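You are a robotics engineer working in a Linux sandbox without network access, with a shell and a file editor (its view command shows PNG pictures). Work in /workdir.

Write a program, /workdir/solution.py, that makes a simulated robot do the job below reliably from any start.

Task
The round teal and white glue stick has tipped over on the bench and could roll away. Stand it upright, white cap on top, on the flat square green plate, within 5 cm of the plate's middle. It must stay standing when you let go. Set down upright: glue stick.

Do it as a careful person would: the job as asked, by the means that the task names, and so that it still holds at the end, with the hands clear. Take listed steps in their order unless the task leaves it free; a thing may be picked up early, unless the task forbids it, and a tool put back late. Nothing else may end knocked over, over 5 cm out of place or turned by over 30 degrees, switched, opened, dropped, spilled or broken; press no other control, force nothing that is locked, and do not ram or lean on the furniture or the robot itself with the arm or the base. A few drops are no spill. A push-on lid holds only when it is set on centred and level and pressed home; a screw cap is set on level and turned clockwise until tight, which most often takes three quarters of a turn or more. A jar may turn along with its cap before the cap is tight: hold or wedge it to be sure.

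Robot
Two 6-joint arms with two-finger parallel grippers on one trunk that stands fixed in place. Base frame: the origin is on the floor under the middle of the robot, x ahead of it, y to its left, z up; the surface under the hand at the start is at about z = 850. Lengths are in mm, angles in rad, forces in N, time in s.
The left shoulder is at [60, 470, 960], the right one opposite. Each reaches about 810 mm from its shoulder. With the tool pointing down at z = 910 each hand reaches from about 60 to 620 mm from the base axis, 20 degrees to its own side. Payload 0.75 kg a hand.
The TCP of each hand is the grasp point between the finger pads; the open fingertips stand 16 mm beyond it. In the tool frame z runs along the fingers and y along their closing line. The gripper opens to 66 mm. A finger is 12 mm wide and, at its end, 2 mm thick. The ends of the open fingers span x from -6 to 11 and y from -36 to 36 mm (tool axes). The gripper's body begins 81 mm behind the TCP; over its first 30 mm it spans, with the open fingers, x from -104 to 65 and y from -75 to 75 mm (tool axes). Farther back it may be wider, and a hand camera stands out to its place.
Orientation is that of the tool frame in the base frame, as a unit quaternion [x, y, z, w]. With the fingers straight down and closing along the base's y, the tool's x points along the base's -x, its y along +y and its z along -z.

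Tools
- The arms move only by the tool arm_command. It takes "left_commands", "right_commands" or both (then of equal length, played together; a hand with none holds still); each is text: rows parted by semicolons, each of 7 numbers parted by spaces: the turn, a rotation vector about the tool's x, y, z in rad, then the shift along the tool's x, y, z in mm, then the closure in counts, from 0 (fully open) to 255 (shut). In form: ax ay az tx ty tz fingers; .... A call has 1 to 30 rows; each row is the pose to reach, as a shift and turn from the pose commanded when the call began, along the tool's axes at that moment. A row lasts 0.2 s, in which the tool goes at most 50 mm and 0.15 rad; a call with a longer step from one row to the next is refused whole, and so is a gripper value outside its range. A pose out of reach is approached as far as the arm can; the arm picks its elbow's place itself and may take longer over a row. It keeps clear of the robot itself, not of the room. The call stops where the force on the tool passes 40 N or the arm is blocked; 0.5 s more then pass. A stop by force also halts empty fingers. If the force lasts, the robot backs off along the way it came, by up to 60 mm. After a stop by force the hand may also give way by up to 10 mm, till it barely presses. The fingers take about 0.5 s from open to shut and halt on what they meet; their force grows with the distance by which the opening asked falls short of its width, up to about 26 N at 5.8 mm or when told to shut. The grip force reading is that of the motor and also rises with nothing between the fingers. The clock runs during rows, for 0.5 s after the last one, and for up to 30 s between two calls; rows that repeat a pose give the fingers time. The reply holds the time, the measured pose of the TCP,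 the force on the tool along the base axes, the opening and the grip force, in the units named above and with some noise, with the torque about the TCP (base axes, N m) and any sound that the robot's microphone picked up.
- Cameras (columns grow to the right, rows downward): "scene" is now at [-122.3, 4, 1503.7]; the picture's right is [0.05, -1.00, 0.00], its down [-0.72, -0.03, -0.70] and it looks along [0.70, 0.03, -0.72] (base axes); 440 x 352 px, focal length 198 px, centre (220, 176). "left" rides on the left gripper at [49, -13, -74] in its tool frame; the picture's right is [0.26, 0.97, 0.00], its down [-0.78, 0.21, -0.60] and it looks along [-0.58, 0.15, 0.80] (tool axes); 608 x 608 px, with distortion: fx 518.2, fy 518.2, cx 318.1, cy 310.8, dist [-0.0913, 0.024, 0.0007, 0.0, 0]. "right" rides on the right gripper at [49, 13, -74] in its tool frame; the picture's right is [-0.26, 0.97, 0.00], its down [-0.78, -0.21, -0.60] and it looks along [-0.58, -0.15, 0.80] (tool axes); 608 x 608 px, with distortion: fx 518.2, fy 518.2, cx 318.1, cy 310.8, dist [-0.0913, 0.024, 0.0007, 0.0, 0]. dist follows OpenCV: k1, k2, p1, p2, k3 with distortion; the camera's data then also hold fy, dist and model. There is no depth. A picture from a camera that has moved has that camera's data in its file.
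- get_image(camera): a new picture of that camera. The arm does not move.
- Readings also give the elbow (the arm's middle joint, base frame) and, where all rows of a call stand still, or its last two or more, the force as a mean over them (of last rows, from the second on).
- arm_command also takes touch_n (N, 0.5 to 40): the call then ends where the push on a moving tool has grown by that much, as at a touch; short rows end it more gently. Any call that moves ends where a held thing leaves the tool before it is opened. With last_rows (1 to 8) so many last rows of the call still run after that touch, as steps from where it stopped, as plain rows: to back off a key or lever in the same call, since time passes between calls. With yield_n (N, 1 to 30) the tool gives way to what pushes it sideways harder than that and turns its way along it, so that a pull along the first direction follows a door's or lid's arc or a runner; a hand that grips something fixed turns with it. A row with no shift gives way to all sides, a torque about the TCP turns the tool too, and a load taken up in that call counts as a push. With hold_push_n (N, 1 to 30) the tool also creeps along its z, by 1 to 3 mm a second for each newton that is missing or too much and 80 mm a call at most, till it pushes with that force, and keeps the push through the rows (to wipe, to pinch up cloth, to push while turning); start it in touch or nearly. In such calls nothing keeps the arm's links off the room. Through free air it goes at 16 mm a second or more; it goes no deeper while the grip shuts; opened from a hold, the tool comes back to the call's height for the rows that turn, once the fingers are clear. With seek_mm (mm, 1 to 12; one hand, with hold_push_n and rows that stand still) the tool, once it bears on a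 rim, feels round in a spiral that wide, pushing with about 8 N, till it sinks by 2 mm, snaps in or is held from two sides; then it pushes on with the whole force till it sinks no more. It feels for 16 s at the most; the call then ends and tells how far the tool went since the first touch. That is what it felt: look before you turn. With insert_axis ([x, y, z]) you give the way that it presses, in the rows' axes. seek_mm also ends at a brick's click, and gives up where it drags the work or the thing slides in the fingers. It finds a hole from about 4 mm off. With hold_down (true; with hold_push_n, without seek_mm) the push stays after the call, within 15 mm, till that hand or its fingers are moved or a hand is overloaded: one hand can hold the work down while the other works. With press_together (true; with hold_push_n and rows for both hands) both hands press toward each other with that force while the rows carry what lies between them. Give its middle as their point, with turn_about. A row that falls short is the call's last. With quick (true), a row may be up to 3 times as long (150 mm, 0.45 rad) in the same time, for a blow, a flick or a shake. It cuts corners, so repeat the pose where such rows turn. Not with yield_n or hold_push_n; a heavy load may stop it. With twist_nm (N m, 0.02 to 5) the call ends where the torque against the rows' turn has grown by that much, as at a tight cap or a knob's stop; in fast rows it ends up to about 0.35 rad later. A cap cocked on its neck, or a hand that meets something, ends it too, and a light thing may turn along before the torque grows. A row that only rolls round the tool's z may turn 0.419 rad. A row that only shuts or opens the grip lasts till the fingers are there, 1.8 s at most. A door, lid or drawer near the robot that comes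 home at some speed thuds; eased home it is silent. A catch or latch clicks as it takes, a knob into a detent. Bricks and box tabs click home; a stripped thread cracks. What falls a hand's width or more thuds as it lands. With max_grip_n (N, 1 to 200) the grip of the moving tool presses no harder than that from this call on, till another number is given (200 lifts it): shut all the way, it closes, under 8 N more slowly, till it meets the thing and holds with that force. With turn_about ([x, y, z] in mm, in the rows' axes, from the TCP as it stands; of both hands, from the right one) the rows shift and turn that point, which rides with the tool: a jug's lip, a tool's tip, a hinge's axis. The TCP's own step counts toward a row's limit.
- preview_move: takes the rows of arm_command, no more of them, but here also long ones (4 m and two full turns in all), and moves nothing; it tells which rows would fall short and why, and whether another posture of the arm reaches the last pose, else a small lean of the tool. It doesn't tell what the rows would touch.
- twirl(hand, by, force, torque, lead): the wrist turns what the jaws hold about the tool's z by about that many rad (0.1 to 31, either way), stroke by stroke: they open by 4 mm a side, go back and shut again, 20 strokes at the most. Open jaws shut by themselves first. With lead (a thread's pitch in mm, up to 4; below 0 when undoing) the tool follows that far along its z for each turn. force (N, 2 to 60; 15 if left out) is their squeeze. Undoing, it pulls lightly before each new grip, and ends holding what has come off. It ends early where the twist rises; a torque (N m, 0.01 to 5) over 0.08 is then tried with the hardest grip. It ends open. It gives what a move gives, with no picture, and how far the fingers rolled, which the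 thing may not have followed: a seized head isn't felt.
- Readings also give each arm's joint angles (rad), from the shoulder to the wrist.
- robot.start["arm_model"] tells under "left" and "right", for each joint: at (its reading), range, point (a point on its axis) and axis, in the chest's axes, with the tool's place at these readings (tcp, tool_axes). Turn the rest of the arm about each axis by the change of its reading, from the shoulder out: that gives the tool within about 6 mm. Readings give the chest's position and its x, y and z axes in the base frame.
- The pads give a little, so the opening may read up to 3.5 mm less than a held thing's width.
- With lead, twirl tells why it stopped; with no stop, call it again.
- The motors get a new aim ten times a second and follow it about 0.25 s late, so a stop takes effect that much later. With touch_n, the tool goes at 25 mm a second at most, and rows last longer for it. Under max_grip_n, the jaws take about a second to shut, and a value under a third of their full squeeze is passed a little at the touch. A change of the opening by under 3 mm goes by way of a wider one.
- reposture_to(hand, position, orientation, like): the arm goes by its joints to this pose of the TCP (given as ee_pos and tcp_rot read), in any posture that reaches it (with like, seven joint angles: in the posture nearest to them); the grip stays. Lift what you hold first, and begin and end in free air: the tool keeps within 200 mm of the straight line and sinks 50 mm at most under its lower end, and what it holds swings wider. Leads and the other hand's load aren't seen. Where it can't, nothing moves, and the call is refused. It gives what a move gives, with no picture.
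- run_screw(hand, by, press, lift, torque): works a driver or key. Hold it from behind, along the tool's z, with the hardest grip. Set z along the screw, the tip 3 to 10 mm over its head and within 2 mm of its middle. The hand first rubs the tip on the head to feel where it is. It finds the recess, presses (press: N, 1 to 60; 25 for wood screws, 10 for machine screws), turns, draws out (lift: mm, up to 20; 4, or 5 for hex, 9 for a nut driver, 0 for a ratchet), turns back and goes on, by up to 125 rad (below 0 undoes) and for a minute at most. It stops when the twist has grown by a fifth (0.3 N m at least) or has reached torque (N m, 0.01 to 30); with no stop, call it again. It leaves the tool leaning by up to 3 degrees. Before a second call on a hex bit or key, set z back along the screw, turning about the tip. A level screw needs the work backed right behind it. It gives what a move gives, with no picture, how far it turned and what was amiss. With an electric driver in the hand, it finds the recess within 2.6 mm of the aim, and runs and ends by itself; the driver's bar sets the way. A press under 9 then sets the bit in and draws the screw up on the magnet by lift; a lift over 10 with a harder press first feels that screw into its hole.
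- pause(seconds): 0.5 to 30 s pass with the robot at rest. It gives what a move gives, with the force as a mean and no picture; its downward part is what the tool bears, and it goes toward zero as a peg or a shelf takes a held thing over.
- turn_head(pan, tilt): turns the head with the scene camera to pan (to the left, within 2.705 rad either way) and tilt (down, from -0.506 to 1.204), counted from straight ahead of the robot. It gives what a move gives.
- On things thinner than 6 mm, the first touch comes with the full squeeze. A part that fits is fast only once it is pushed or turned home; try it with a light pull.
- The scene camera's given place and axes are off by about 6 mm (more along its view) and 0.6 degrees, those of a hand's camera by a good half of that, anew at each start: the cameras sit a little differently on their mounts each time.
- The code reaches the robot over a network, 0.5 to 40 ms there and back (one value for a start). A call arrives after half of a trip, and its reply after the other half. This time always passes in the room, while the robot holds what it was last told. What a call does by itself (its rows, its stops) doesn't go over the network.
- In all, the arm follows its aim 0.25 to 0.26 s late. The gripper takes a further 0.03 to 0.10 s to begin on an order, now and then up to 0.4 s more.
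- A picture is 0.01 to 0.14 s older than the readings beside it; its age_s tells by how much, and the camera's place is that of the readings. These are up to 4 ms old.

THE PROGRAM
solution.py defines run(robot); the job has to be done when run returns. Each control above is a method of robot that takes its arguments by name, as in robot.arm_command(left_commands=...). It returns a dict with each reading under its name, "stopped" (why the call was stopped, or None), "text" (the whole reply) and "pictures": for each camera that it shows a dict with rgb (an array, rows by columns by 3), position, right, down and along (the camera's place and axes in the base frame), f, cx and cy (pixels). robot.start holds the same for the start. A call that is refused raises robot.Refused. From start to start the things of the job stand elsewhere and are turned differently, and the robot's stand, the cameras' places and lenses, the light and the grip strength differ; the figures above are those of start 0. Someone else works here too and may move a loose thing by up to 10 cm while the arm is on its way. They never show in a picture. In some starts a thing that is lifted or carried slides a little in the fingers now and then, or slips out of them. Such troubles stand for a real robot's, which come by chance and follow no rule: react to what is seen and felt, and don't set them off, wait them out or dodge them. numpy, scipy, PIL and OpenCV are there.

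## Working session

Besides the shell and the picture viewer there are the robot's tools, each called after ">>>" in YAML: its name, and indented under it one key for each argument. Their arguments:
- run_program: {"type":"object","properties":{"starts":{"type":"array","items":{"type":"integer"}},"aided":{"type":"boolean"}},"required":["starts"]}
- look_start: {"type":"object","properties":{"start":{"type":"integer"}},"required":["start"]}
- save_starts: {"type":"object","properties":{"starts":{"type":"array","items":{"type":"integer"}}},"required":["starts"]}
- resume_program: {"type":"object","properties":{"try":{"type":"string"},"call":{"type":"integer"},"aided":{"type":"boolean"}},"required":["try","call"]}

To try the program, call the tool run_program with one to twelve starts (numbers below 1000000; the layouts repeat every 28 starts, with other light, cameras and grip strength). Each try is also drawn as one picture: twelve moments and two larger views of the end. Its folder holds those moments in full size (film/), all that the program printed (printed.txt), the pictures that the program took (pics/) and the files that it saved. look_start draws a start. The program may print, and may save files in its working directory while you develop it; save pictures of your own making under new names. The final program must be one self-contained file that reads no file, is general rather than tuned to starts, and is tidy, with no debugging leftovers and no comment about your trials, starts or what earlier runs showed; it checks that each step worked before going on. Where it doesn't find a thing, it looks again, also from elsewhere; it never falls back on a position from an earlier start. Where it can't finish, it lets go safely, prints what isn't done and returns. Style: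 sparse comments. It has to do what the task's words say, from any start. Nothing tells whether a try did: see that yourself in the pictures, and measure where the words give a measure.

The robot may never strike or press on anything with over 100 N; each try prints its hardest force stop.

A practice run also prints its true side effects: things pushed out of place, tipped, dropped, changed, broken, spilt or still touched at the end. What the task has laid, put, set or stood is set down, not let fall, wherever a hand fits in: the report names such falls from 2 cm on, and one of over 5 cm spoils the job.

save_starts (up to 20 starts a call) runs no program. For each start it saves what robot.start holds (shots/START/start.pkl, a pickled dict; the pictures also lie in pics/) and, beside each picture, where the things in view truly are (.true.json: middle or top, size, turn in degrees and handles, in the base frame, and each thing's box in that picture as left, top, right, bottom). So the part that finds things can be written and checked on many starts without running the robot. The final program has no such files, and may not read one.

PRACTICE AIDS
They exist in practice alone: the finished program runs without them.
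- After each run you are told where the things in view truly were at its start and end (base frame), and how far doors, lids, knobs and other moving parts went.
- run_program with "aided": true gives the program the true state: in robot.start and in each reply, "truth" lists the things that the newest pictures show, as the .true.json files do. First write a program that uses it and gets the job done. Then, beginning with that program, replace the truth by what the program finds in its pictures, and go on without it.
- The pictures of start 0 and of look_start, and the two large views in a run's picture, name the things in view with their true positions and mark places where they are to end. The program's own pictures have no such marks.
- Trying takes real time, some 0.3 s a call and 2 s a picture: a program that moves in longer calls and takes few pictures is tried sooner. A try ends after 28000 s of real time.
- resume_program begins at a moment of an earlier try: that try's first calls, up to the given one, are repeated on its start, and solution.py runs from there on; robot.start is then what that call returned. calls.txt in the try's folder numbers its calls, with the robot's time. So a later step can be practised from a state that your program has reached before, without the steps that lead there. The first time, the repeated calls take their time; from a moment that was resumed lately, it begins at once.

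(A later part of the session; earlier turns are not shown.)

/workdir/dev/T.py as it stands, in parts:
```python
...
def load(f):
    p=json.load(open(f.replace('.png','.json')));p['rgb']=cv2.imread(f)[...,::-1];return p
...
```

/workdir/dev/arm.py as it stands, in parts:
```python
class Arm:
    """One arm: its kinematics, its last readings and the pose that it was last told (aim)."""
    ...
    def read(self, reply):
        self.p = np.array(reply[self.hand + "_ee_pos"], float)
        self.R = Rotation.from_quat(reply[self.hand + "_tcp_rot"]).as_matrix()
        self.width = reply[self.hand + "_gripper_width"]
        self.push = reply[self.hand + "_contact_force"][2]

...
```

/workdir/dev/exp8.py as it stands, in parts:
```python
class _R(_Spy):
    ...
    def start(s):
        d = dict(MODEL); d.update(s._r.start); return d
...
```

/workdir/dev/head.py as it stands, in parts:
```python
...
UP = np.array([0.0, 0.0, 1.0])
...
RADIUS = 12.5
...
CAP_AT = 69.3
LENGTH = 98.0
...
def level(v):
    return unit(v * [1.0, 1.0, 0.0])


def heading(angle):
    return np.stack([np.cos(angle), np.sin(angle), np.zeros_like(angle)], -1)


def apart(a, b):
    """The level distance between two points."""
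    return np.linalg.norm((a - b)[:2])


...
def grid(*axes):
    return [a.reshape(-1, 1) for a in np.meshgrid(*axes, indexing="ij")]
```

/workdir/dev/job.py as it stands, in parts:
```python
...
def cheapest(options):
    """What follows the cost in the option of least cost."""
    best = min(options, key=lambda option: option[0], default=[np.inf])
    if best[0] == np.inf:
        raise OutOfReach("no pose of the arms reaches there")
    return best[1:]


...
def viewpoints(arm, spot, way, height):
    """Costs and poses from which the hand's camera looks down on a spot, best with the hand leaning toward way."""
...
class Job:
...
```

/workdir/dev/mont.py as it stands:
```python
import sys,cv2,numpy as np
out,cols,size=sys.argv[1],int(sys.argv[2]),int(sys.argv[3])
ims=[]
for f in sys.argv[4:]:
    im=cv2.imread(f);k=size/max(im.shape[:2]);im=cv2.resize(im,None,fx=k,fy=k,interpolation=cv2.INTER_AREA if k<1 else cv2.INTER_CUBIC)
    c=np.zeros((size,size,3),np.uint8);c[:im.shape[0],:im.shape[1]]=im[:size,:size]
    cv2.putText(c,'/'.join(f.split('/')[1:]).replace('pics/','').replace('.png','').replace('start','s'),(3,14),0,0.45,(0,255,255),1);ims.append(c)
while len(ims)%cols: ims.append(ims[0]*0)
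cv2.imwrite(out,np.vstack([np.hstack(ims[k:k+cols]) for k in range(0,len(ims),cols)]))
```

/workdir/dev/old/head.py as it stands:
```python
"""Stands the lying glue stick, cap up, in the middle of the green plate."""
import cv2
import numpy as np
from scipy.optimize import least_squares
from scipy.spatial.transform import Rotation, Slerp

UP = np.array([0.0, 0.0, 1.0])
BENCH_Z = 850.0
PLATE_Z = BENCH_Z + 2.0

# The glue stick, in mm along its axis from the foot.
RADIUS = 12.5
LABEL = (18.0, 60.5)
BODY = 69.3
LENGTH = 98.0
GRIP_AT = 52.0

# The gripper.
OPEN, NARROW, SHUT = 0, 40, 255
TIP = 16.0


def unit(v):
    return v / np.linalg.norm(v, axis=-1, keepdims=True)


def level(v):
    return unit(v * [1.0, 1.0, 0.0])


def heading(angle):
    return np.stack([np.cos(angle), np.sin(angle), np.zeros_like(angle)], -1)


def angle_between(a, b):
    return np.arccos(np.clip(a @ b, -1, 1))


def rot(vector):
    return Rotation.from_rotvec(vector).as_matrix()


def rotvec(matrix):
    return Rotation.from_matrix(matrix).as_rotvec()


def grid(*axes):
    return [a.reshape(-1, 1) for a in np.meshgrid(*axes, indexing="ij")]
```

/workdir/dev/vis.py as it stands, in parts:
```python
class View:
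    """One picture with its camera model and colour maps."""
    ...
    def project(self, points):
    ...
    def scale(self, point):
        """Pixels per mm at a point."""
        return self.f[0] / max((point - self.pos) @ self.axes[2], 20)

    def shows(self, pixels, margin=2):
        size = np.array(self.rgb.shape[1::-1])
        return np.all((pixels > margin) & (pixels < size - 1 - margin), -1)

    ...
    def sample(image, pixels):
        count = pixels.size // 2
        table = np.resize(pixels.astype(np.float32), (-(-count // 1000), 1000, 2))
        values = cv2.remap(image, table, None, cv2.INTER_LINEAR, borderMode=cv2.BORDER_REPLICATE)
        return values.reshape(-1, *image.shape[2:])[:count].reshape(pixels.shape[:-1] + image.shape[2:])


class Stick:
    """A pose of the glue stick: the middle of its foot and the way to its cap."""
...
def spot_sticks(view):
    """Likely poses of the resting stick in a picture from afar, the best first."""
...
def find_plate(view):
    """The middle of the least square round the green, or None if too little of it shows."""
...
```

View /workdir/dev/m.png

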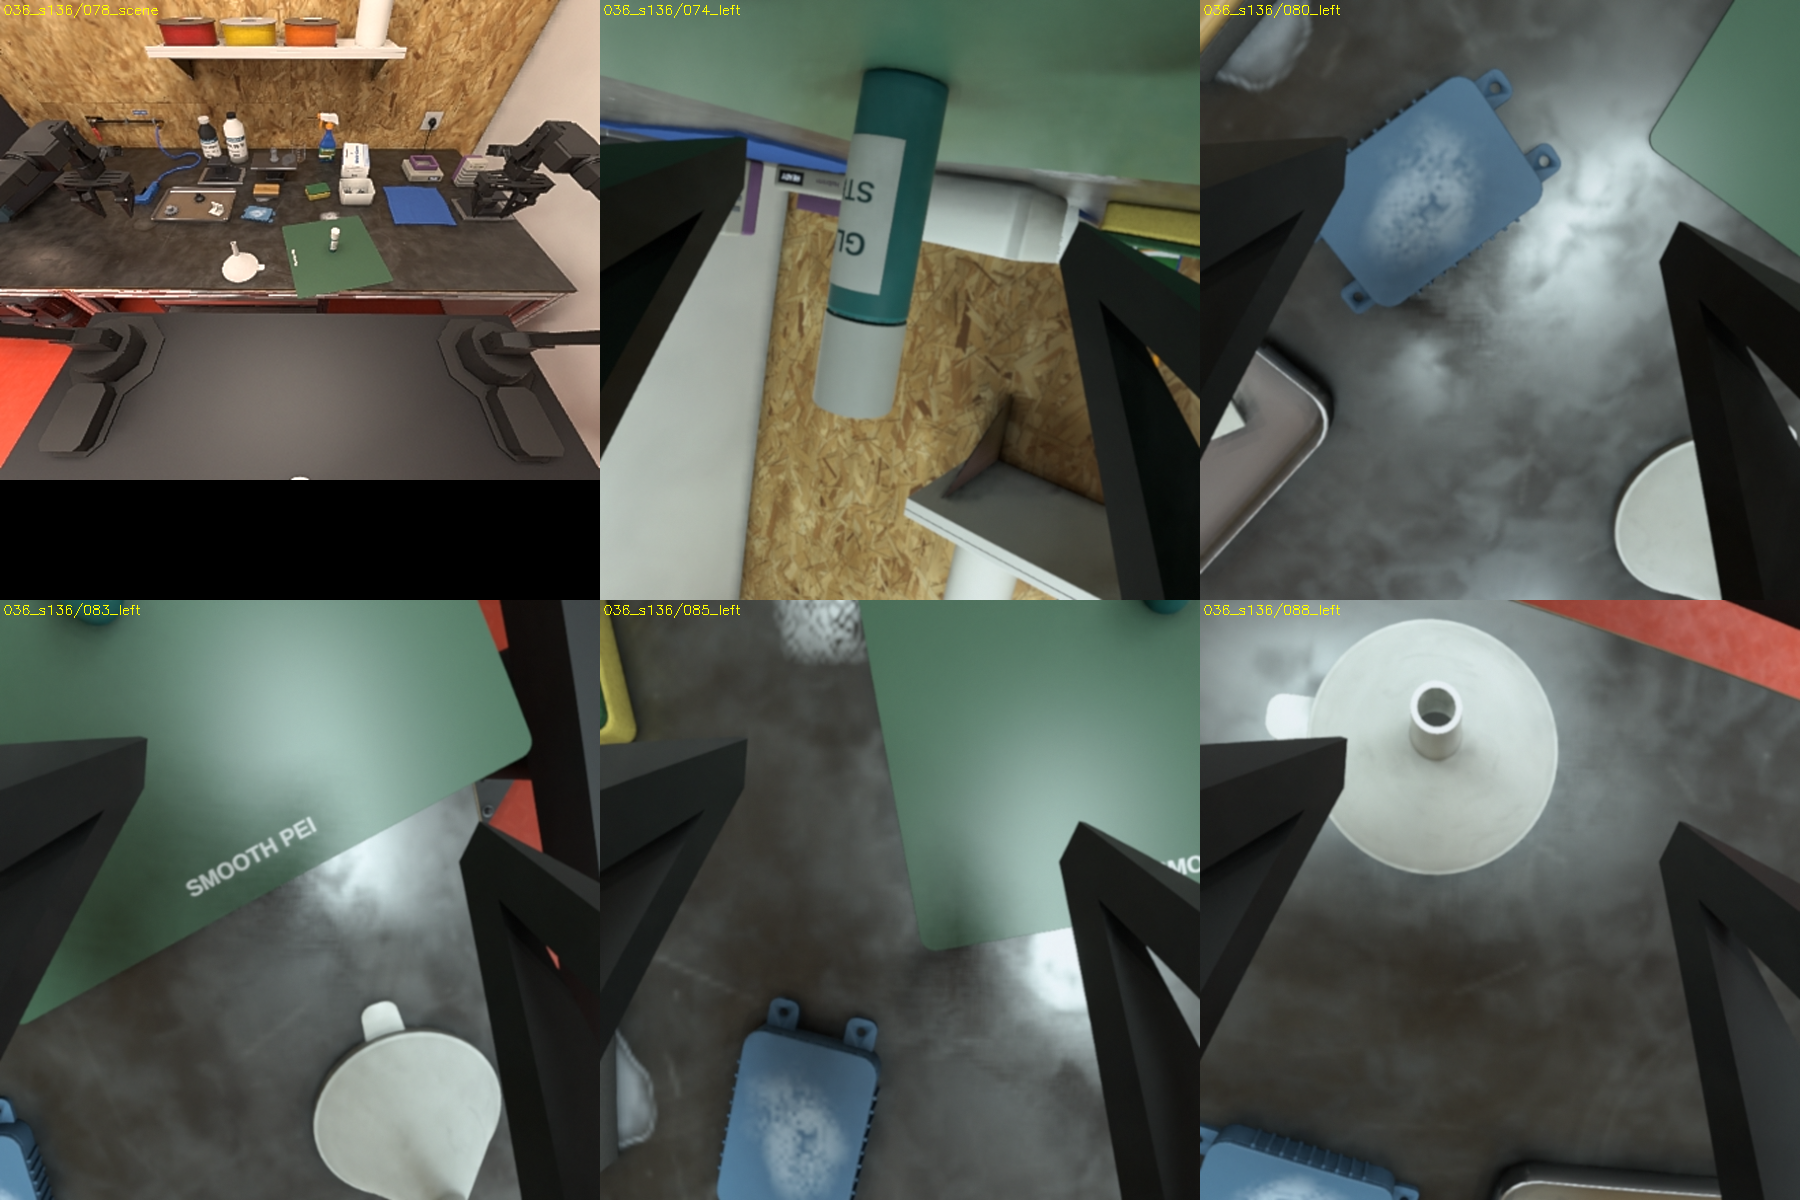

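```bash
cd /workdir/dev; cat T.py; cat > t15.py <<'E'
from T import *
d='../runs/036_start136/pics/'
v=View(load(d+'078_scene.png'))
px=v.project(np.array([403,-109,852.]));print(px)
x,y=px.round().astype(int)
np.set_printoptions(linewidth=200,precision=2,suppress=True)
print(v.tealness[y-20:y+6,x-6:x+8])
im=cv2.resize(v.rgb[y-35:y+20,x-30:x+30].astype(np.uint8)[...,::-1],None,fx=12,fy=12,interpolation=cv2.INTER_NEAREST)
cv2.imwrite('m.png',im)
E
python3 t15.py
```

```text
import json,pickle,glob,time,sys,os
exec(open('/workdir/dev/head.py').read());exec(open('/workdir/dev/vis.py').read())
np.set_printoptions(precision=2,suppress=True,linewidth=170)
def load(f):
    p=json.load(open(f.replace('.png','.json')));p['rgb']=cv2.imread(f)[...,::-1];return p
def toolpose(v,hand='left'):
    k=1 if hand=='left' else -1
    C=np.array([[0.2556*k,0.9668,0],[-0.7765,0.2053*k,-0.5957],[-0.5759,0.1523*k,0.8032]])
    U,_,V=np.linalg.svd(C);R=v.axes.T@(U@V);return v.pos-R@[49,-13*k,-74],R
def draw(v,st):
    im=v.rgb[...,::-1].astype(np.uint8).copy()
    if st is not None:
        F=StickFinder(v,teal_blobs(v)[0]);t=F.outline_table(st)
        for a in F.outline(st,t): cv2.circle(im,(int(a[0]*16),int(a[1]*16)),20,(0,0,255),-1,cv2.LINE_AA,4)
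    return im
def intool(st,p,R):
    f,u=R.T@(st.foot-p),R.T@st.axis;s=-f[0]/u[0];q=f+s*u
    return 'y %.1f z %.1f s %.1f tilt %.1f yaw %.1f sc %.2f'%(q[1],q[2],s,np.degrees(np.arctan2(-u[2],-u[0])),np.degrees(u[1]),st.score)
[243.26 182.76]
[[-0.12 -0.12 -0.12 -0.11 -0.1  -0.11 -0.11 -0.11 -0.1  -0.1  -0.1  -0.1  -0.11 -0.11]
 [-0.11 -0.11 -0.11 -0.1  -0.1  -0.11 -0.11 -0.11 -0.11 -0.11 -0.11 -0.11 -0.11 -0.11]
 [-0.11 -0.11 -0.1  -0.1  -0.1  -0.11 -0.12 -0.12 -0.12 -0.12 -0.12 -0.12 -0.11 -0.11]
 [-0.11 -0.11 -0.1  -0.1  -0.11 -0.12 -0.13 -0.12 -0.11 -0.1  -0.12 -0.13 -0.12 -0.11]
 [-0.11 -0.11 -0.1  -0.1  -0.11 -0.12 -0.1  -0.08 -0.06 -0.06 -0.08 -0.1  -0.12 -0.12]
 [-0.11 -0.11 -0.1  -0.11 -0.12 -0.11 -0.07 -0.06 -0.05 -0.05 -0.06 -0.06 -0.1  -0.12]
 [-0.11 -0.11 -0.11 -0.11 -0.13 -0.11 -0.07 -0.06 -0.05 -0.05 -0.05 -0.05 -0.1  -0.12]
 [-0.11 -0.11 -0.11 -0.11 -0.14 -0.13 -0.08 -0.07 -0.06 -0.06 -0.06 -0.07 -0.11 -0.12]
 [-0.11 -0.11 -0.11 -0.11 -0.14 -0.14 -0.1  -0.1  -0.09 -0.09 -0.09 -0.11 -0.14 -0.12]
 [-0.1  -0.1  -0.11 -0.11 -0.13 -0.13 -0.11 -0.11 -0.12 -0.12 -0.13 -0.13 -0.14 -0.12]
 [-0.1  -0.1  -0.11 -0.11 -0.12 -0.11 -0.1  -0.11 -0.12 -0.13 -0.14 -0.14 -0.13 -0.12]
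 [-0.11 -0.11 -0.1  -0.1  -0.1  -0.09 -0.08 -0.09 -0.11 -0.12 -0.12 -0.13 -0.12 -0.11]
 [-0.11 -0.11 -0.11 -0.1  -0.08 -0.06 -0.06 -0.08 -0.1  -0.11 -0.12 -0.13 -0.11 -0.11]
 [-0.11 -0.11 -0.11 -0.09 -0.07 -0.05 -0.06 -0.09 -0.12 -0.13 -0.13 -0.13 -0.11 -0.11]
 [-0.11 -0.1  -0.11 -0.1  -0.08 -0.06 -0.06 -0.08 -0.09 -0.1  -0.12 -0.12 -0.11 -0.11]
 [-0.11 -0.11 -0.11 -0.1  -0.08 -0.07 -0.06 -0.09 -0.1  -0.11 -0.12 -0.13 -0.12 -0.11]
 [-0.11 -0.11 -0.1  -0.09 -0.07 -0.07 -0.07 -0.09 -0.11 -0.12 -0.14 -0.14 -0.13 -0.12]
 [-0.11 -0.11 -0.1  -0.09 -0.08 -0.07 -0.07 -0.09 -0.1  -0.12 -0.14 -0.14 -0.13 -0.12]
 [-0.11 -0.11 -0.1  -0.09 -0.08 -0.06 -0.07 -0.09 -0.1  -0.11 -0.13 -0.13 -0.12 -0.12]
 [-0.11 -0.11 -0.1  -0.08 -0.07 -0.05 -0.05 -0.07 -0.09 -0.11 -0.12 -0.12 -0.11 -0.11]
 [-0.1  -0.1  -0.1  -0.08 -0.06 -0.04 -0.04 -0.06 -0.09 -0.11 -0.11 -0.11 -0.11 -0.11]
 [-0.11 -0.11 -0.1  -0.08 -0.06 -0.03 -0.02 -0.03 -0.07 -0.09 -0.1  -0.1  -0.11 -0.11]
 [-0.11 -0.11 -0.1  -0.09 -0.07 -0.05 -0.04 -0.05 -0.06 -0.08 -0.09 -0.1  -0.11 -0.11]
 [-0.11 -0.11 -0.1  -0.09 -0.09 -0.08 -0.07 -0.07 -0.07 -0.08 -0.1  -0.1  -0.1  -0.1 ]
 [-0.11 -0.1  -0.1  -0.09 -0.09 -0.09 -0.09 -0.08 -0.08 -0.09 -0.1  -0.1  -0.1  -0.1 ]
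 [-0.1  -0.1  -0.1  -0.09 -0.1  -0.1  -0.1  -0.09 -0.09 -0.09 -0.09 -0.1  -0.1  -0.1 ]]
```

View /workdir/dev/m.png

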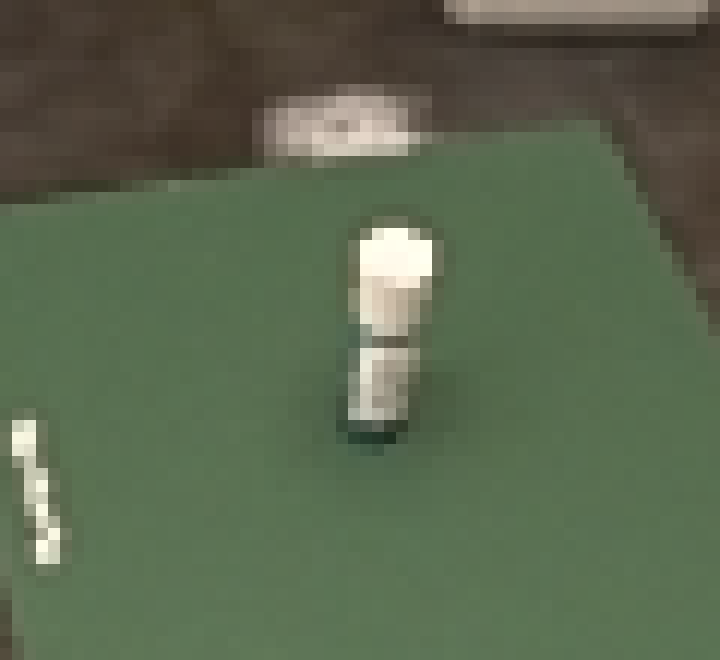

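```bash
cd /workdir/dev; cat > up.py <<'E'
def spot_upright(view, plate):
    """The stick standing near the plate's middle, told by its cap and its outline against the green; one or none."""
    x, y = grid(*[np.arange(-60, 61, 2.0)] * 2)
    feet = plate + np.column_stack([x, y, 0 * x])
    green = np.median(view.sample(view.smooth, view.project(feet)), 0)
    odd = np.clip(np.linalg.norm(view.smooth / green - 1, axis=2) / 0.3 - 0.7, 0, 1).astype(np.float32)
    bright = np.clip((view.smooth.min(2) / green[1] - 1) / 0.2, 0, 1).astype(np.float32)
    out = level(plate - view.pos)
    side, clear = np.cross(UP, out), RADIUS + 2 / view.scale(plate)
    body = [s * UP - 0.8 * RADIUS * out + k * side for s in np.arange(6, CAP_AT, 8) for k in (-6, 6)]
    cap = [LENGTH * UP + 7 * heading(angle) for angle in np.arange(6.0)] + [84 * UP - RADIUS * out]
    flanks = [s * UP + k * clear * side for s in np.linspace(0, LENGTH, 8) for k in (-1, 1)]
    ends = [LENGTH * UP + clear * out, -clear * out]
    scores = np.min([view.sample(image, view.project(feet[:, None] + np.array(points))).mean(1)
                     for image, points in ((odd, body), (bright, cap), (1 - odd, flanks), (1 - odd, ends))], 0)
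    k = np.argmax(scores)
    return [Stick(feet[k], UP, scores[k])]
E
cat > t16.py <<'E'
from T import *
exec(open('up.py').read())
from multiprocessing import Pool
def one(f):
    try:
        v=View(load(f));pl=find_plate(v)
        if pl is None: return None
        u=spot_upright(v,pl)[0]
        g=[s for s in spot_sticks(v) if apart(s.foot,pl)<155]
        return f,u.score,(u.foot-pl)[:2],[(s.standing,round(s.score,2),(s.foot-pl)[:2].round()) for s in g[:1]]
    except Exception as e: return None
if __name__=='__main__':
    fs=[]
    for d in sorted(glob.glob('../runs/*/pics')):
        a=sorted(glob.glob(d+'/*_scene.png'))
        if len(a)>12: a=a[:12]
        fs+=a
    print(len(fs))
    with Pool(os.cpu_count()) as P: R=[r for r in P.map(one,fs) if r]
    pickle.dump(R,open('up.pkl','wb'))
E
nproc; time python3 t16.py; python3 - <<'E'
import pickle,numpy as np
R=pickle.load(open('/workdir/dev/up.pkl','rb'))
print(len(R))
st=[r for r in R if r[3] and r[3][0][0]]
ly=[r for r in R if r[3] and not r[3][0][0]]
no=[r for r in R if not r[3]]
for n,L in (('standing',st),('lying',ly),('none',no)):
    print(n,len(L),np.round(np.percentile([r[1] for r in L],[0,5,25,50,75,95,100]),2))
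for r in sorted(st,key=lambda r:r[1])[:25]: print('ST',r)
for r in sorted(ly,key=lambda r:-r[1])[:15]: print('LY',r)
for r in sorted(no,key=lambda r:-r[1])[:20]: print('NO',r)
E
```

```text
2
610
608
standing 101 [0.   0.35 0.85 0.9  0.92 0.94 0.97]
lying 190 [0.   0.   0.1  0.41 0.46 0.9  0.95]
none 317 [0.   0.   0.   0.   0.   0.43 0.9 ]
ST ('../runs/005_start1/pics/000_scene.png', np.float32(0.0), array([-60., -60.]), [(np.True_, np.float64(0.69), array([97., 27.]))])
ST ('../runs/005_start1/pics/005_scene.png', np.float32(0.0), array([-60., -60.]), [(np.True_, np.float64(0.69), array([95., 37.]))])
ST ('../runs/020_start0/pics/079_scene.png', np.float32(0.0), array([-60., -60.]), [(np.True_, np.float64(0.87), array([-63., -87.]))])
ST ('../runs/030_start115/pics/000_scene.png', np.float32(0.0), array([-60., -60.]), [(np.True_, np.float64(0.71), array([152.,  11.]))])
ST ('../runs/033_start19/pics/005_scene.png', np.float32(0.0), array([-60., -60.]), [(np.True_, np.float64(0.59), array([ 31., 121.]))])
ST ('../runs/032_start11/pics/091_scene.png', np.float32(0.34832785), array([36., -6.]), [(np.True_, np.float64(0.8), array([47., 10.]))])
ST ('../runs/020_start14/pics/052_scene.png', np.float32(0.39477557), array([ 14., -32.]), [(np.True_, np.float64(0.7), array([ 96., -25.]))])
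ST ('../runs/006_start5/pics/024_scene.png', np.float32(0.40846074), array([56., 12.]), [(np.True_, np.float64(0.71), array([61., -0.]))])
ST ('../runs/003_start0/pics/041_scene.png', np.float32(0.43909863), array([ 6., 36.]), [(np.True_, np.float64(0.69), array([75., 57.]))])
ST ('../runs/033_start9/pics/146_scene.png', np.float32(0.46597606), array([24., 50.]), [(np.True_, np.float64(0.76), array([ 91., -19.]))])
ST ('../runs/010_start109/pics/054_scene.png', np.float32(0.7419697), array([18., 20.]), [(np.True_, np.float64(0.71), array([23., 17.]))])
ST ('../runs/030_start113/pics/077_scene.png', np.float32(0.744268), array([28., -8.]), [(np.True_, np.float64(0.85), array([21., -3.]))])
ST ('../runs/037_start143/pics/077_scene.png', np.float32(0.78130937), array([-26.,   0.]), [(np.True_, np.float64(0.68), array([-24.,  -2.]))])
ST ('../runs/008_start17/pics/058_scene.png', np.float32(0.80974895), array([24., 20.]), [(np.True_, np.float64(0.66), array([28., 22.]))])
ST ('../runs/010_start106/pics/061_scene.png', np.float32(0.80996966), array([ 6., -2.]), [(np.True_, np.float64(0.87), array([5., 4.]))])
ST ('../runs/034_start22/pics/180_scene.png', np.float32(0.81304705), array([-4.,  4.]), [(np.True_, np.float64(0.82), array([-2.,  5.]))])
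ST ('../runs/004_start0/pics/046_scene.png', np.float32(0.817215), array([-4., -6.]), [(np.True_, np.float64(0.87), array([-3., -1.]))])
ST ('../runs/007_start11/pics/062_scene.png', np.float32(0.81853664), array([ 2., -6.]), [(np.True_, np.float64(0.75), array([-7., -4.]))])
ST ('../runs/009_start27/pics/062_scene.png', np.float32(0.8189199), array([-26., -16.]), [(np.True_, np.float64(0.8), array([-25., -16.]))])
ST ('../runs/037_start141/pics/072_scene.png', np.float32(0.8215706), array([-8., 10.]), [(np.True_, np.float64(0.78), array([-6., 11.]))])
ST ('../runs/037_start139/pics/087_scene.png', np.float32(0.8330519), array([-24., -18.]), [(np.True_, np.float64(0.88), array([-25., -15.]))])
ST ('../runs/034_start20/pics/272_scene.png', np.float32(0.8422948), array([-8., -2.]), [(np.True_, np.float64(0.84), array([-9.,  3.]))])
ST ('../runs/036_start132/pics/073_scene.png', np.float32(0.84673655), array([-22.,   2.]), [(np.True_, np.float64(0.86), array([-20.,   4.]))])
ST ('../runs/030_start115/pics/070_scene.png', np.float32(0.84722984), array([-18.,  -2.]), [(np.True_, np.float64(0.76), array([-21.,   1.]))])
ST ('../runs/033_start19/pics/110_scene.png', np.float32(0.84921455), array([-12.,   6.]), [(np.True_, np.float64(0.79), array([-12.,   7.]))])
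LY ('../runs/030_start118/pics/074_scene.png', np.float32(0.94792044), array([  0., -10.]), [(np.False_, np.float64(0.79), array([-6., -6.]))])
LY ('../runs/005_start2/pics/037_scene.png', np.float32(0.9357169), array([-12.,  16.]), [(np.False_, np.float64(0.88), array([-38.,  30.]))])
LY ('../runs/030_start117/pics/070_scene.png', np.float32(0.9289518), array([ 4., 20.]), [(np.False_, np.float64(0.87), array([-26.,  36.]))])
LY ('../runs/033_start9/pics/169_scene.png', np.float32(0.9235083), array([-10., -10.]), [(np.False_, np.float64(0.83), array([-40.,  -1.]))])
LY ('../runs/030_start114/pics/087_scene.png', np.float32(0.9226713), array([-4.,  8.]), [(np.False_, np.float64(0.88), array([-33.,  23.]))])
LY ('../runs/031_start6/pics/139_scene.png', np.float32(0.91376114), array([ 2., -2.]), [(np.False_, np.float64(0.77), array([ 1., -2.]))])
LY ('../runs/030_start116/pics/083_scene.png', np.float32(0.9066852), array([-10.,  -6.]), [(np.False_, np.float64(0.86), array([-40.,   3.]))])
LY ('../runs/010_start102/pics/057_scene.png', np.float32(0.90334797), array([-4., -4.]), [(np.False_, np.float64(0.74), array([-36.,  12.]))])
LY ('../runs/008_start23/pics/056_scene.png', np.float32(0.9017359), array([-8.,  4.]), [(np.False_, np.float64(0.88), array([-34.,  11.]))])
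LY ('../runs/032_start11/pics/115_scene.png', np.float32(0.8972174), array([-12.,  10.]), [(np.False_, np.float64(0.81), array([-26.,  15.]))])
LY ('../runs/036_start137/pics/069_scene.png', np.float32(0.8968599), array([10.,  8.]), [(np.False_, np.float64(0.89), array([-20.,  17.]))])
LY ('../runs/009_start26/pics/070_scene.png', np.float32(0.8944133), array([-10., -14.]), [(np.False_, np.float64(0.86), array([-37.,   2.]))])
LY ('../runs/007_start5/pics/060_scene.png', np.float32(0.89126074), array([ 4., 18.]), [(np.False_, np.float64(0.84), array([-25.,  32.]))])
LY ('../runs/020_start6/pics/389_scene.png', np.float32(0.8692824), array([ 4., -4.]), [(np.False_, np.float64(0.78), array([-5.,  3.]))])
LY ('../runs/008_start19/pics/057_scene.png', np.float32(0.8679166), array([-18.,  16.]), [(np.False_, np.float64(0.79), array([-45.,  25.]))])
NO ('../runs/036_start136/pics/179_scene.png', np.float32(0.90380657), array([10., -2.]), [])
NO ('../runs/036_start136/pics/335_scene.png', np.float32(0.90117794), array([10., -2.]), [])
NO ('../runs/036_start136/pics/078_scene.png', np.float32(0.89913785), array([10., -2.]), [])
NO ('../runs/036_start136/pics/273_scene.png', np.float32(0.89853096), array([10., -2.]), [])
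NO ('../runs/036_start136/pics/146_scene.png', np.float32(0.898279), array([10., -2.]), [])
NO ('../runs/036_start136/pics/242_scene.png', np.float32(0.89598924), array([10., -2.]), [])
NO ('../runs/036_start136/pics/304_scene.png', np.float32(0.8943956), array([10., -2.]), [])
NO ('../runs/036_start136/pics/211_scene.png', np.float32(0.8926686), array([10., -2.]), [])
NO ('../runs/036_start136/pics/113_scene.png', np.float32(0.89157367), array([10., -2.]), [])
NO ('../runs/015_start20/pics/067_scene.png', np.float32(0.5226005), array([28., 14.]), [])
NO ('../runs/009_start27/pics/000_scene.png', np.float32(0.5), array([58., 56.]), [])
NO ('../runs/035_start119/pics/057_scene.png', np.float32(0.45692047), array([36., 16.]), [])
NO ('../runs/008_start17/pics/033_scene.png', np.float32(0.4477716), array([ 36., -26.]), [])
NO ('../runs/006_start4/pics/024_scene.png', np.float32(0.44082114), array([34., -6.]), [])
NO ('../runs/031_start4/pics/090_scene.png', np.float32(0.44074935), array([38.,  2.]), [])
NO ('../runs/010_start104/pics/031_scene.png', np.float32(0.4301635), array([ 4., -2.]), [])
NO ('../runs/008_start13/pics/000_scene.png', np.float32(0.42981288), array([60., 20.]), [])
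NO ('../runs/015_start13/pics/000_scene.png', np.float32(0.42981288), array([60., 20.]), [])
NO ('../runs/031_start13/pics/000_scene.png', np.float32(0.42981288), array([60., 20.]), [])
NO ('../runs/010_start112/pics/031_scene.png', np.float32(0.42685026), array([0., 2.]), [])
real	2m42.292s
user	4m41.862s
sys	0m33.660s
```

```bash
cd /workdir/dev; cat > t17.py <<'E'
from T import *
R=pickle.load(open('up.pkl','rb'))
L=sorted([r for r in R if r[1]>0.47],key=lambda r:r[1])
L=[r for r in L if 'start136' not in r[0]]
L=[r for r in L if r[1]<0.83]+[r for r in L if r[1]>=0.83 and r[3] and not r[3][0][0]]+[r for r in R if r[1]<0.47 and r[3] and r[3][0][0]]
print(len(L))
ims=[]
for r in L:
    v=View(load(r[0]));pl=find_plate(v);x,y=v.project(pl).round().astype(int)
    im=cv2.resize(v.rgb[y-35:y+25,x-30:x+30].astype(np.uint8)[...,::-1],(180,180),interpolation=cv2.INTER_CUBIC)
    cv2.putText(im,'%.2f %s'%(r[1],r[0][8:].replace('start','').replace('/pics','').replace('_scene.png','')),(2,12),0,0.42,(0,255,255),1);ims.append(im)
while len(ims)%10: ims.append(ims[0]*0)
cv2.imwrite('m.png',np.vstack([np.hstack(ims[k:k+10]) for k in range(0,len(ims),10)]))
E
python3 t17.py
```

```text
65
```

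View /workdir/dev/m.png

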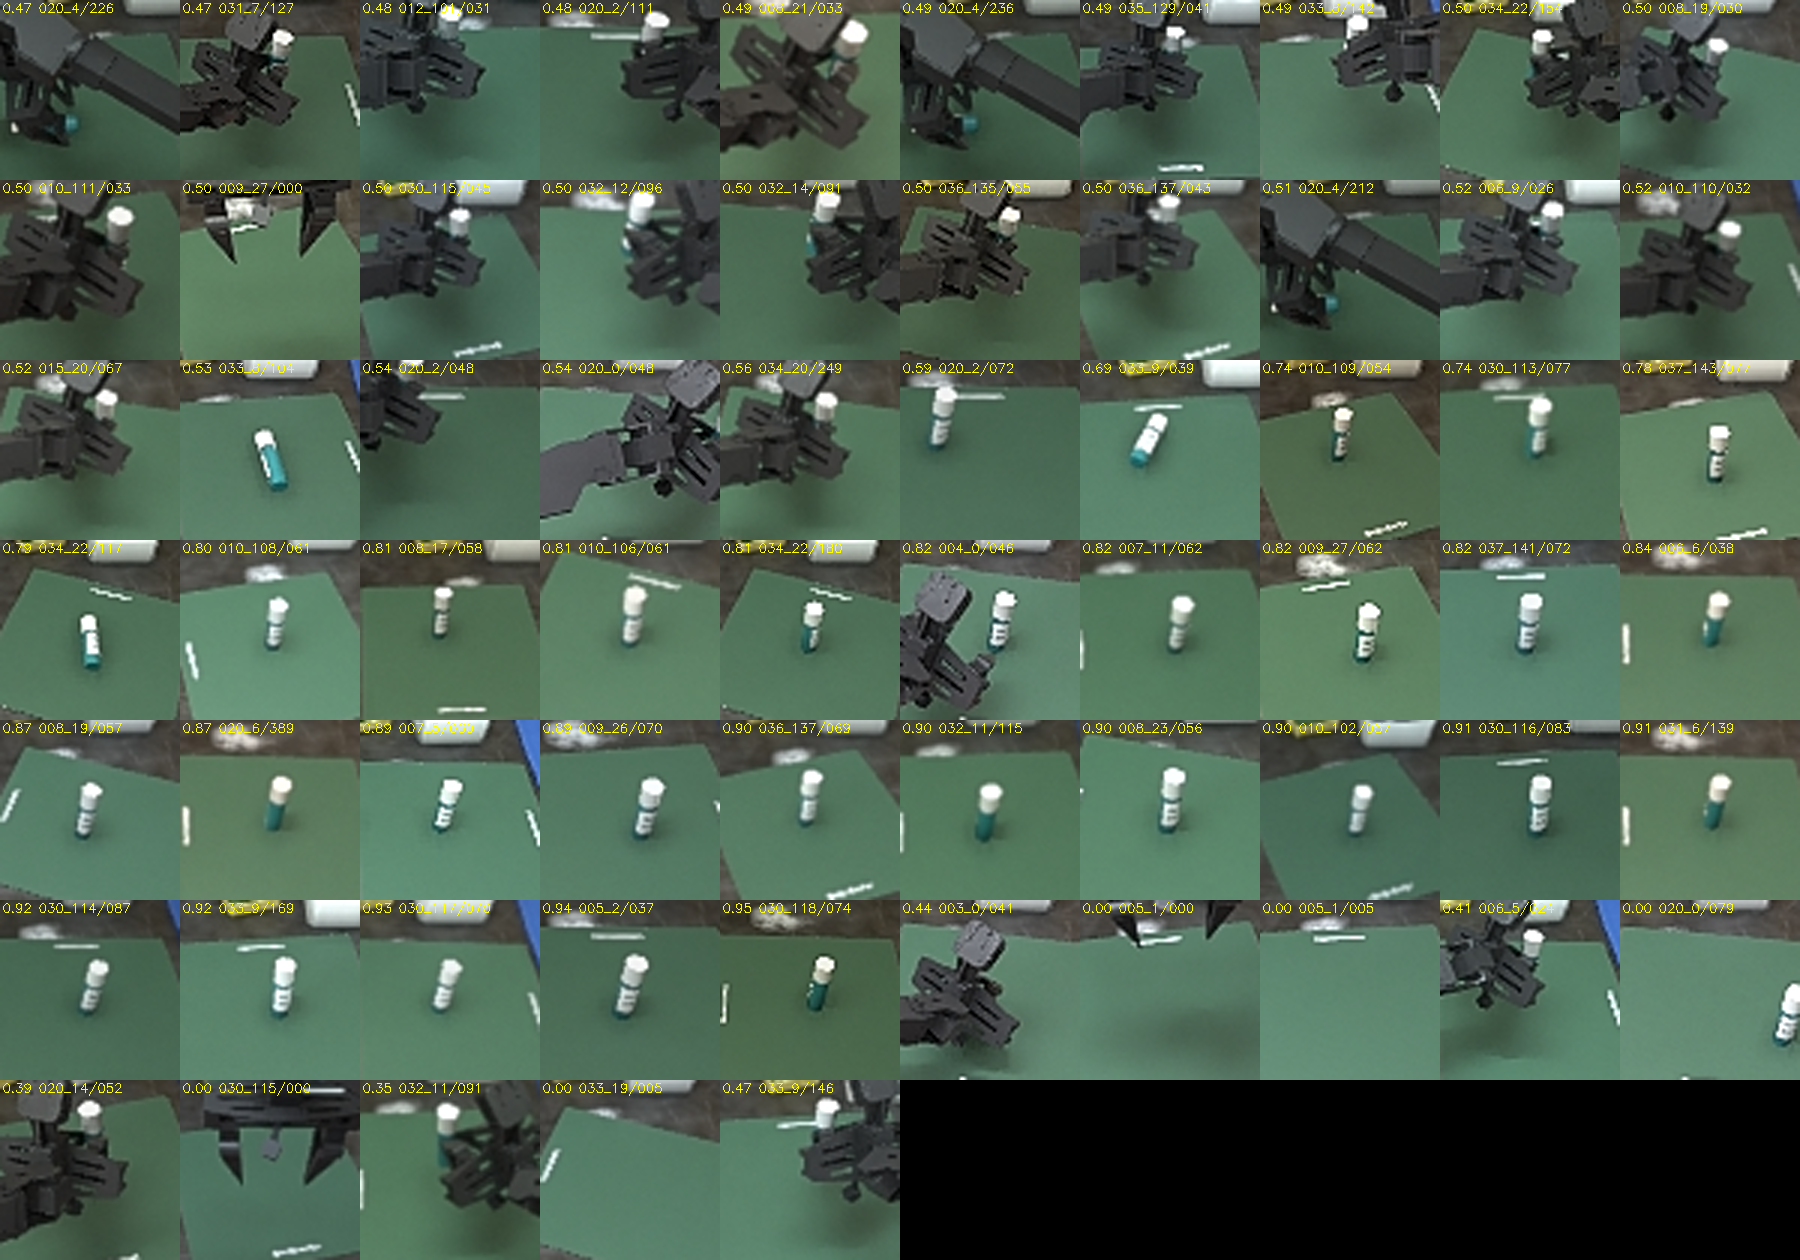

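```bash
cd /workdir; ls runs/020_start0/pics/*.png | sed -n 12,26p; ls runs/020_start2/pics/*.png | sed -n 12,26p;  ls runs/036_start136/pics/*.png | sed -n 20,33p; P=runs/036_start136/pics; python3 dev/mont.py dev/m.png 4 450 $(ls runs/020_start0/pics/*.png | awk -F/ '$4>"079_scene.png"' | head -4) $(ls runs/020_start2/pics/*.png | awk -F/ '$4>"072_scene.png"' | head -4) $P/090_left.png $P/094_right.png $P/096_right.png $P/100_left.png
```

```text
runs/020_start0/pics/037_left.png
runs/020_start0/pics/040_left.png
runs/020_start0/pics/042_left.png
runs/020_start0/pics/044_left.png
runs/020_start0/pics/047_left.png
runs/020_start0/pics/048_scene.png
runs/020_start0/pics/050_left.png
runs/020_start0/pics/079_scene.png
runs/020_start0/pics/081_right.png
runs/020_start0/pics/085_left.png
runs/020_start0/pics/088_left.png
runs/020_start0/pics/090_left.png
runs/020_start0/pics/092_left.png
runs/020_start0/pics/095_left.png
runs/020_start0/pics/099_right.png
runs/020_start2/pics/038_left.png
runs/020_start2/pics/040_left.png
runs/020_start2/pics/042_left.png
runs/020_start2/pics/045_left.png
runs/020_start2/pics/047_left.png
runs/020_start2/pics/048_scene.png
runs/020_start2/pics/050_left.png
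runs/020_start2/pics/072_scene.png
runs/020_start2/pics/074_right.png
runs/020_start2/pics/078_left.png
runs/020_start2/pics/081_left.png
runs/020_start2/pics/083_left.png
runs/020_start2/pics/085_left.png
runs/020_start2/pics/088_left.png
runs/020_start2/pics/092_right.png
runs/036_start136/pics/078_scene.png
runs/036_start136/pics/080_left.png
runs/036_start136/pics/083_left.png
runs/036_start136/pics/085_left.png
runs/036_start136/pics/088_left.png
runs/036_start136/pics/090_left.png
runs/036_start136/pics/094_right.png
runs/036_start136/pics/096_right.png
runs/036_start136/pics/100_left.png
runs/036_start136/pics/102_left.png
runs/036_start136/pics/106_right.png
runs/036_start136/pics/108_right.png
runs/036_start136/pics/113_scene.png
runs/036_start136/pics/115_left.png
```

View /workdir/dev/m.png

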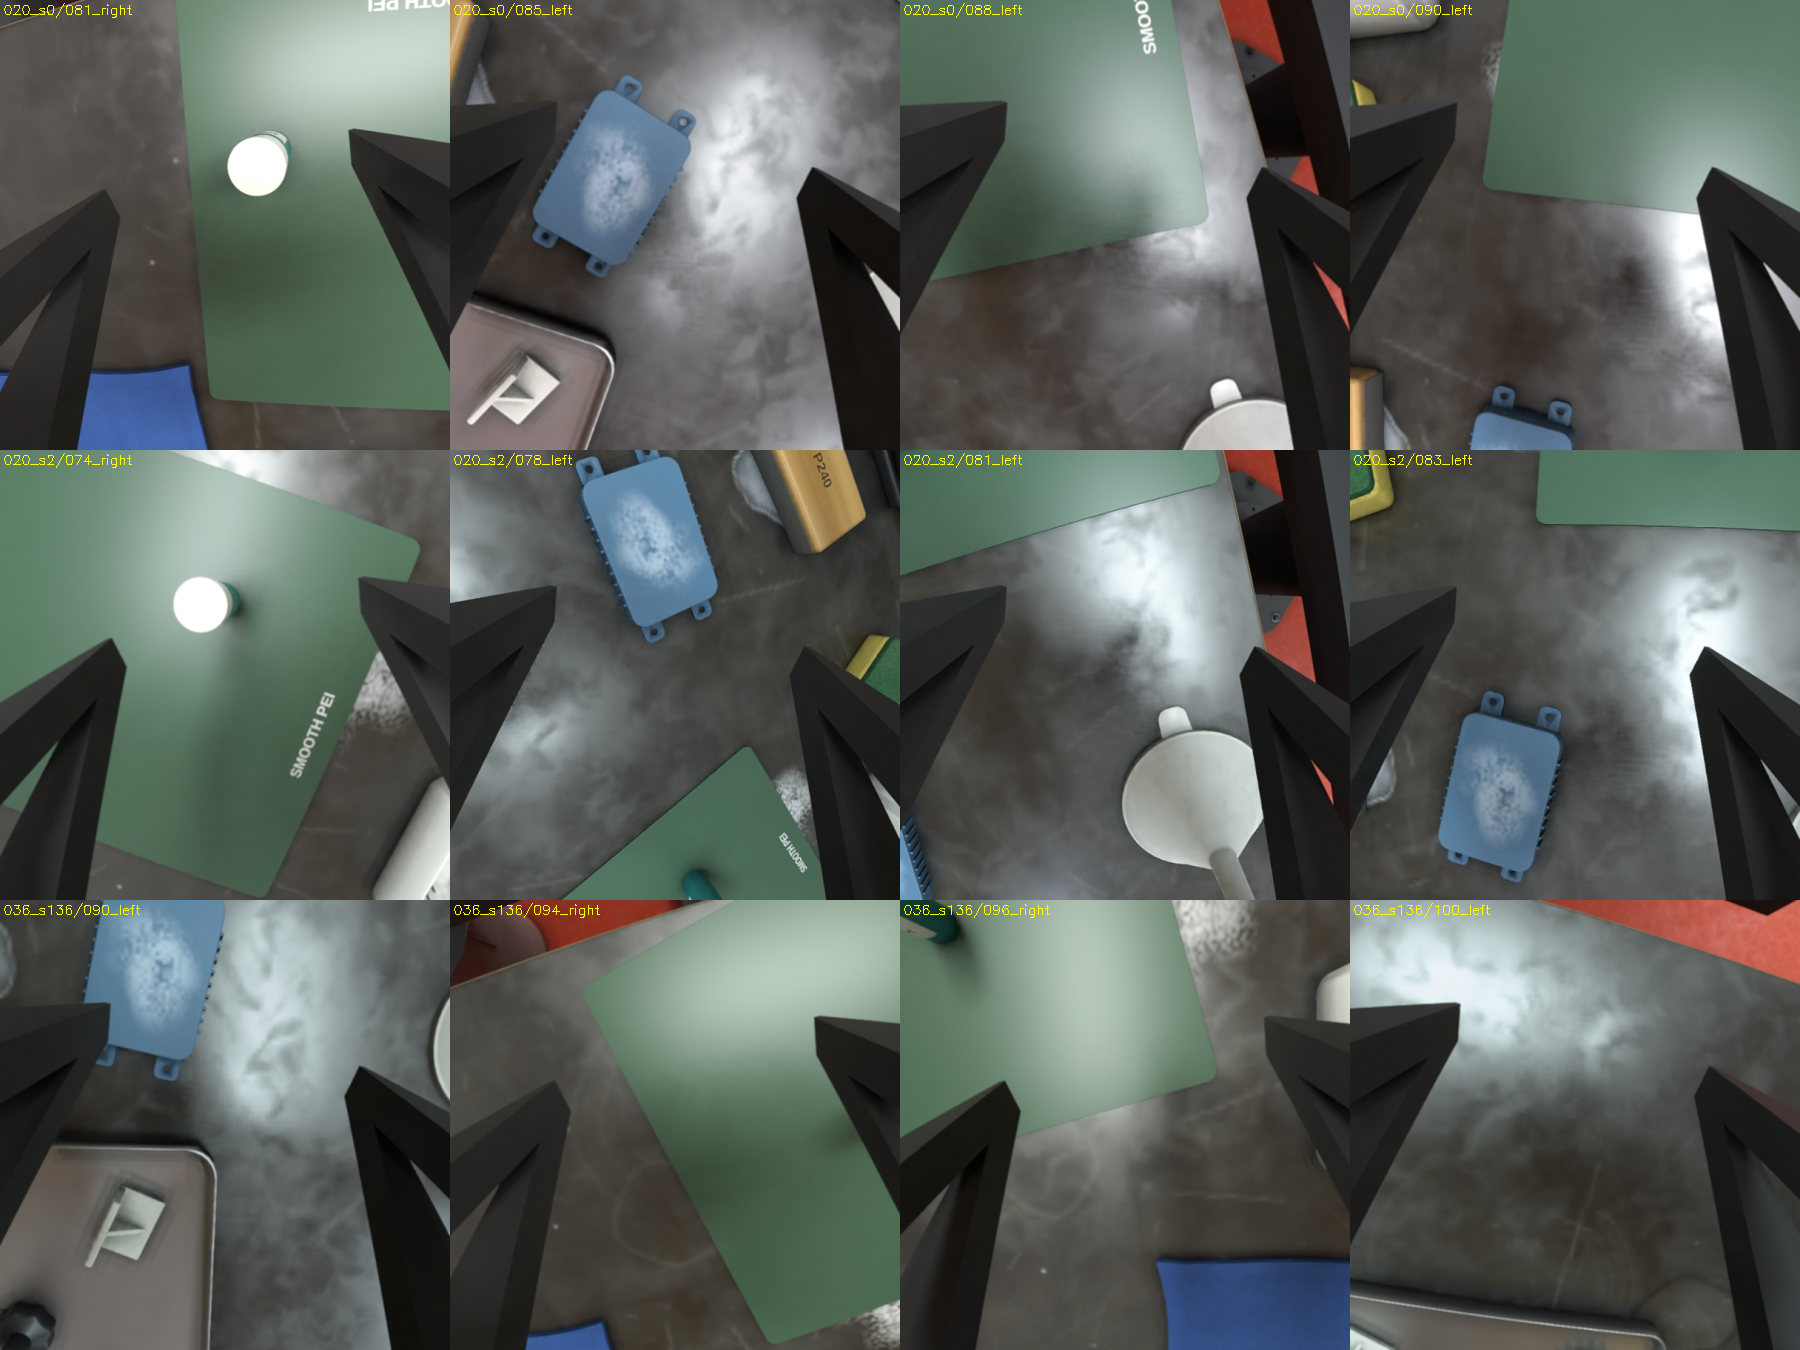

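```bash
cd /workdir/dev; grep -n "dbg" head.py vis.py arm.py job.py | head -30; ls ../shots | head -50 | tr '\n' ' '; cat > t18.py <<'E'
from T import *
exec(open('arm.py').read());exec(open('job.py').read())
class Rb: start=pickle.load(open('../shots/0/start.pkl','rb'))
arms=[Arm(Rb,h) for h in ('left','right')]
masks={}
for h,poly in (('left',[[(0,140),(150,138),(145,190),(0,440)],[(465,260),(485,222),(608,300),(608,608),(535,608)]]),('right',None)):
    m=np.zeros((608,608),np.uint8)
    if poly is None: m=masks['left'][:,::-1].copy()
    else:
        for p in poly: cv2.fillPoly(m,[np.array(p)],1)
    masks[h]=m
def cam(arm,p,R):
    k=1 if arm.hand=='left' else -1
    C=np.array([[0.2556*k,0.9668,0],[-0.7765,0.2053*k,-0.5957],[-0.5759,0.1523*k,0.8032]])
    A=C@R.T
    return View(dict(rgb=np.zeros((608,608,3)),position=p+R@[49,-13*k,-74],right=A[0],down=A[1],along=A[2],f=518,cx=304,cy=304,dist=[-0.09,0.024,0,0,0]))
x,y,a=grid(np.arange(260,621,20.),np.arange(-500,501,20.),np.radians(np.arange(0,180,30)))
mid=np.column_stack([x,y,0*x+862]);ax=heading(a[:,0])
lying=mid[:,None]+np.linspace(-49,49,7)[:,None]*ax[:,None]
stand=mid[:,None]+np.linspace(-10,88,7)[:,None]*UP
def cover(spots,height):
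    ok=np.zeros((2,len(mid)),bool);n=0
    for s in spots:
        try: arm,p,R=cheapest(o for a in arms for o in viewpoints(a,s,np.array([1.,0,0]),height))
        except OutOfReach: continue
        n+=1
        v=cam(arm,p,R)
        for k,P in enumerate((lying,stand)):
            px=v.project(P);vis=v.shows(px,15)&(v.sample(masks[arm.hand].astype(np.float32),px)<0.1)
            g=vis.all(1)
            if k: g&=np.linalg.norm((mid-v.pos)[:,:2],axis=1)>0.25*(v.pos[2]-900)
            ok[k]|=g
    return ok,n
S=Job.SWEEP
res={}
for h in (175,240,300):
    for sh in ((0,0),(-60,110)):
        ok,n=cover([s+[*sh,0] for s in S],h);res[h,sh]=ok;print(h,sh,n,ok.mean(1))
for h in (175,240,300): print(h,'both',(res[h,(0,0)]|res[h,(-60,110)]).mean(1))
print((res[175,(0,0)]|res[300,(0,0)]).mean(1),(res[240,(0,0)]|res[300,(0,0)]).mean(1))
E
python3 t18.py
```

```text
arm.py:78:            dbg_move(self, reply)
arm.py:109:                    dbg('TOUCH', back, round(lost, 1), ' '.join('%.1f/%.1f' % (z - self.p[2], f) for z, f in states))
job.py:128:            dbg_seen('top', self.arm, stick)
job.py:162:        dbg_seen('by%d' % doubt, self.arm, stick)
job.py:173:            dbg('GRASP', arm.hand, hold.axis, ahead)
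job.py:180:            dbg_seen('hover', arm, stick)
job.py:202:        dbg('GRASP', arm.hand, hold.axis, ahead)
job.py:233:        dbg_seen('held', arm, stick)
job.py:256:            dbg('PLACE', place[0].foot, place[0].axis, place[1], 'plate', self.plate, self.head_error)
job.py:274:        dbg('foot', self.hold.carried(arm.p, arm.R).foot, 'target', place.foot)
job.py:301:        dbg('survey', self.plate, [(g.middle, g.axis, round(g.score, 2)) for g in guesses[:2]])
job.py:305:        if upright: dbg('upright', upright.foot - self.plate, upright.score)
job.py:335:                dbg('SETBACK', trouble)
0 1 10 11 12 13 14 15 16 17 18 19 2 20 21 22 23 24 25 26 27 3 4 5 6 7 8 9 175 (0, 0) 10 [0.71 0.5 ]
175 (-60, 110) 10 [0.64 0.44]
240 (0, 0) 10 [0.88 0.63]
240 (-60, 110) 10 [0.8  0.65]
300 (0, 0) 10 [0.97 0.85]
300 (-60, 110) 10 [0.91 0.85]
175 both [0.9  0.73]
240 both [0.96 0.86]
300 both [1.   0.96]
[0.98 0.92] [0.99 0.93]
```

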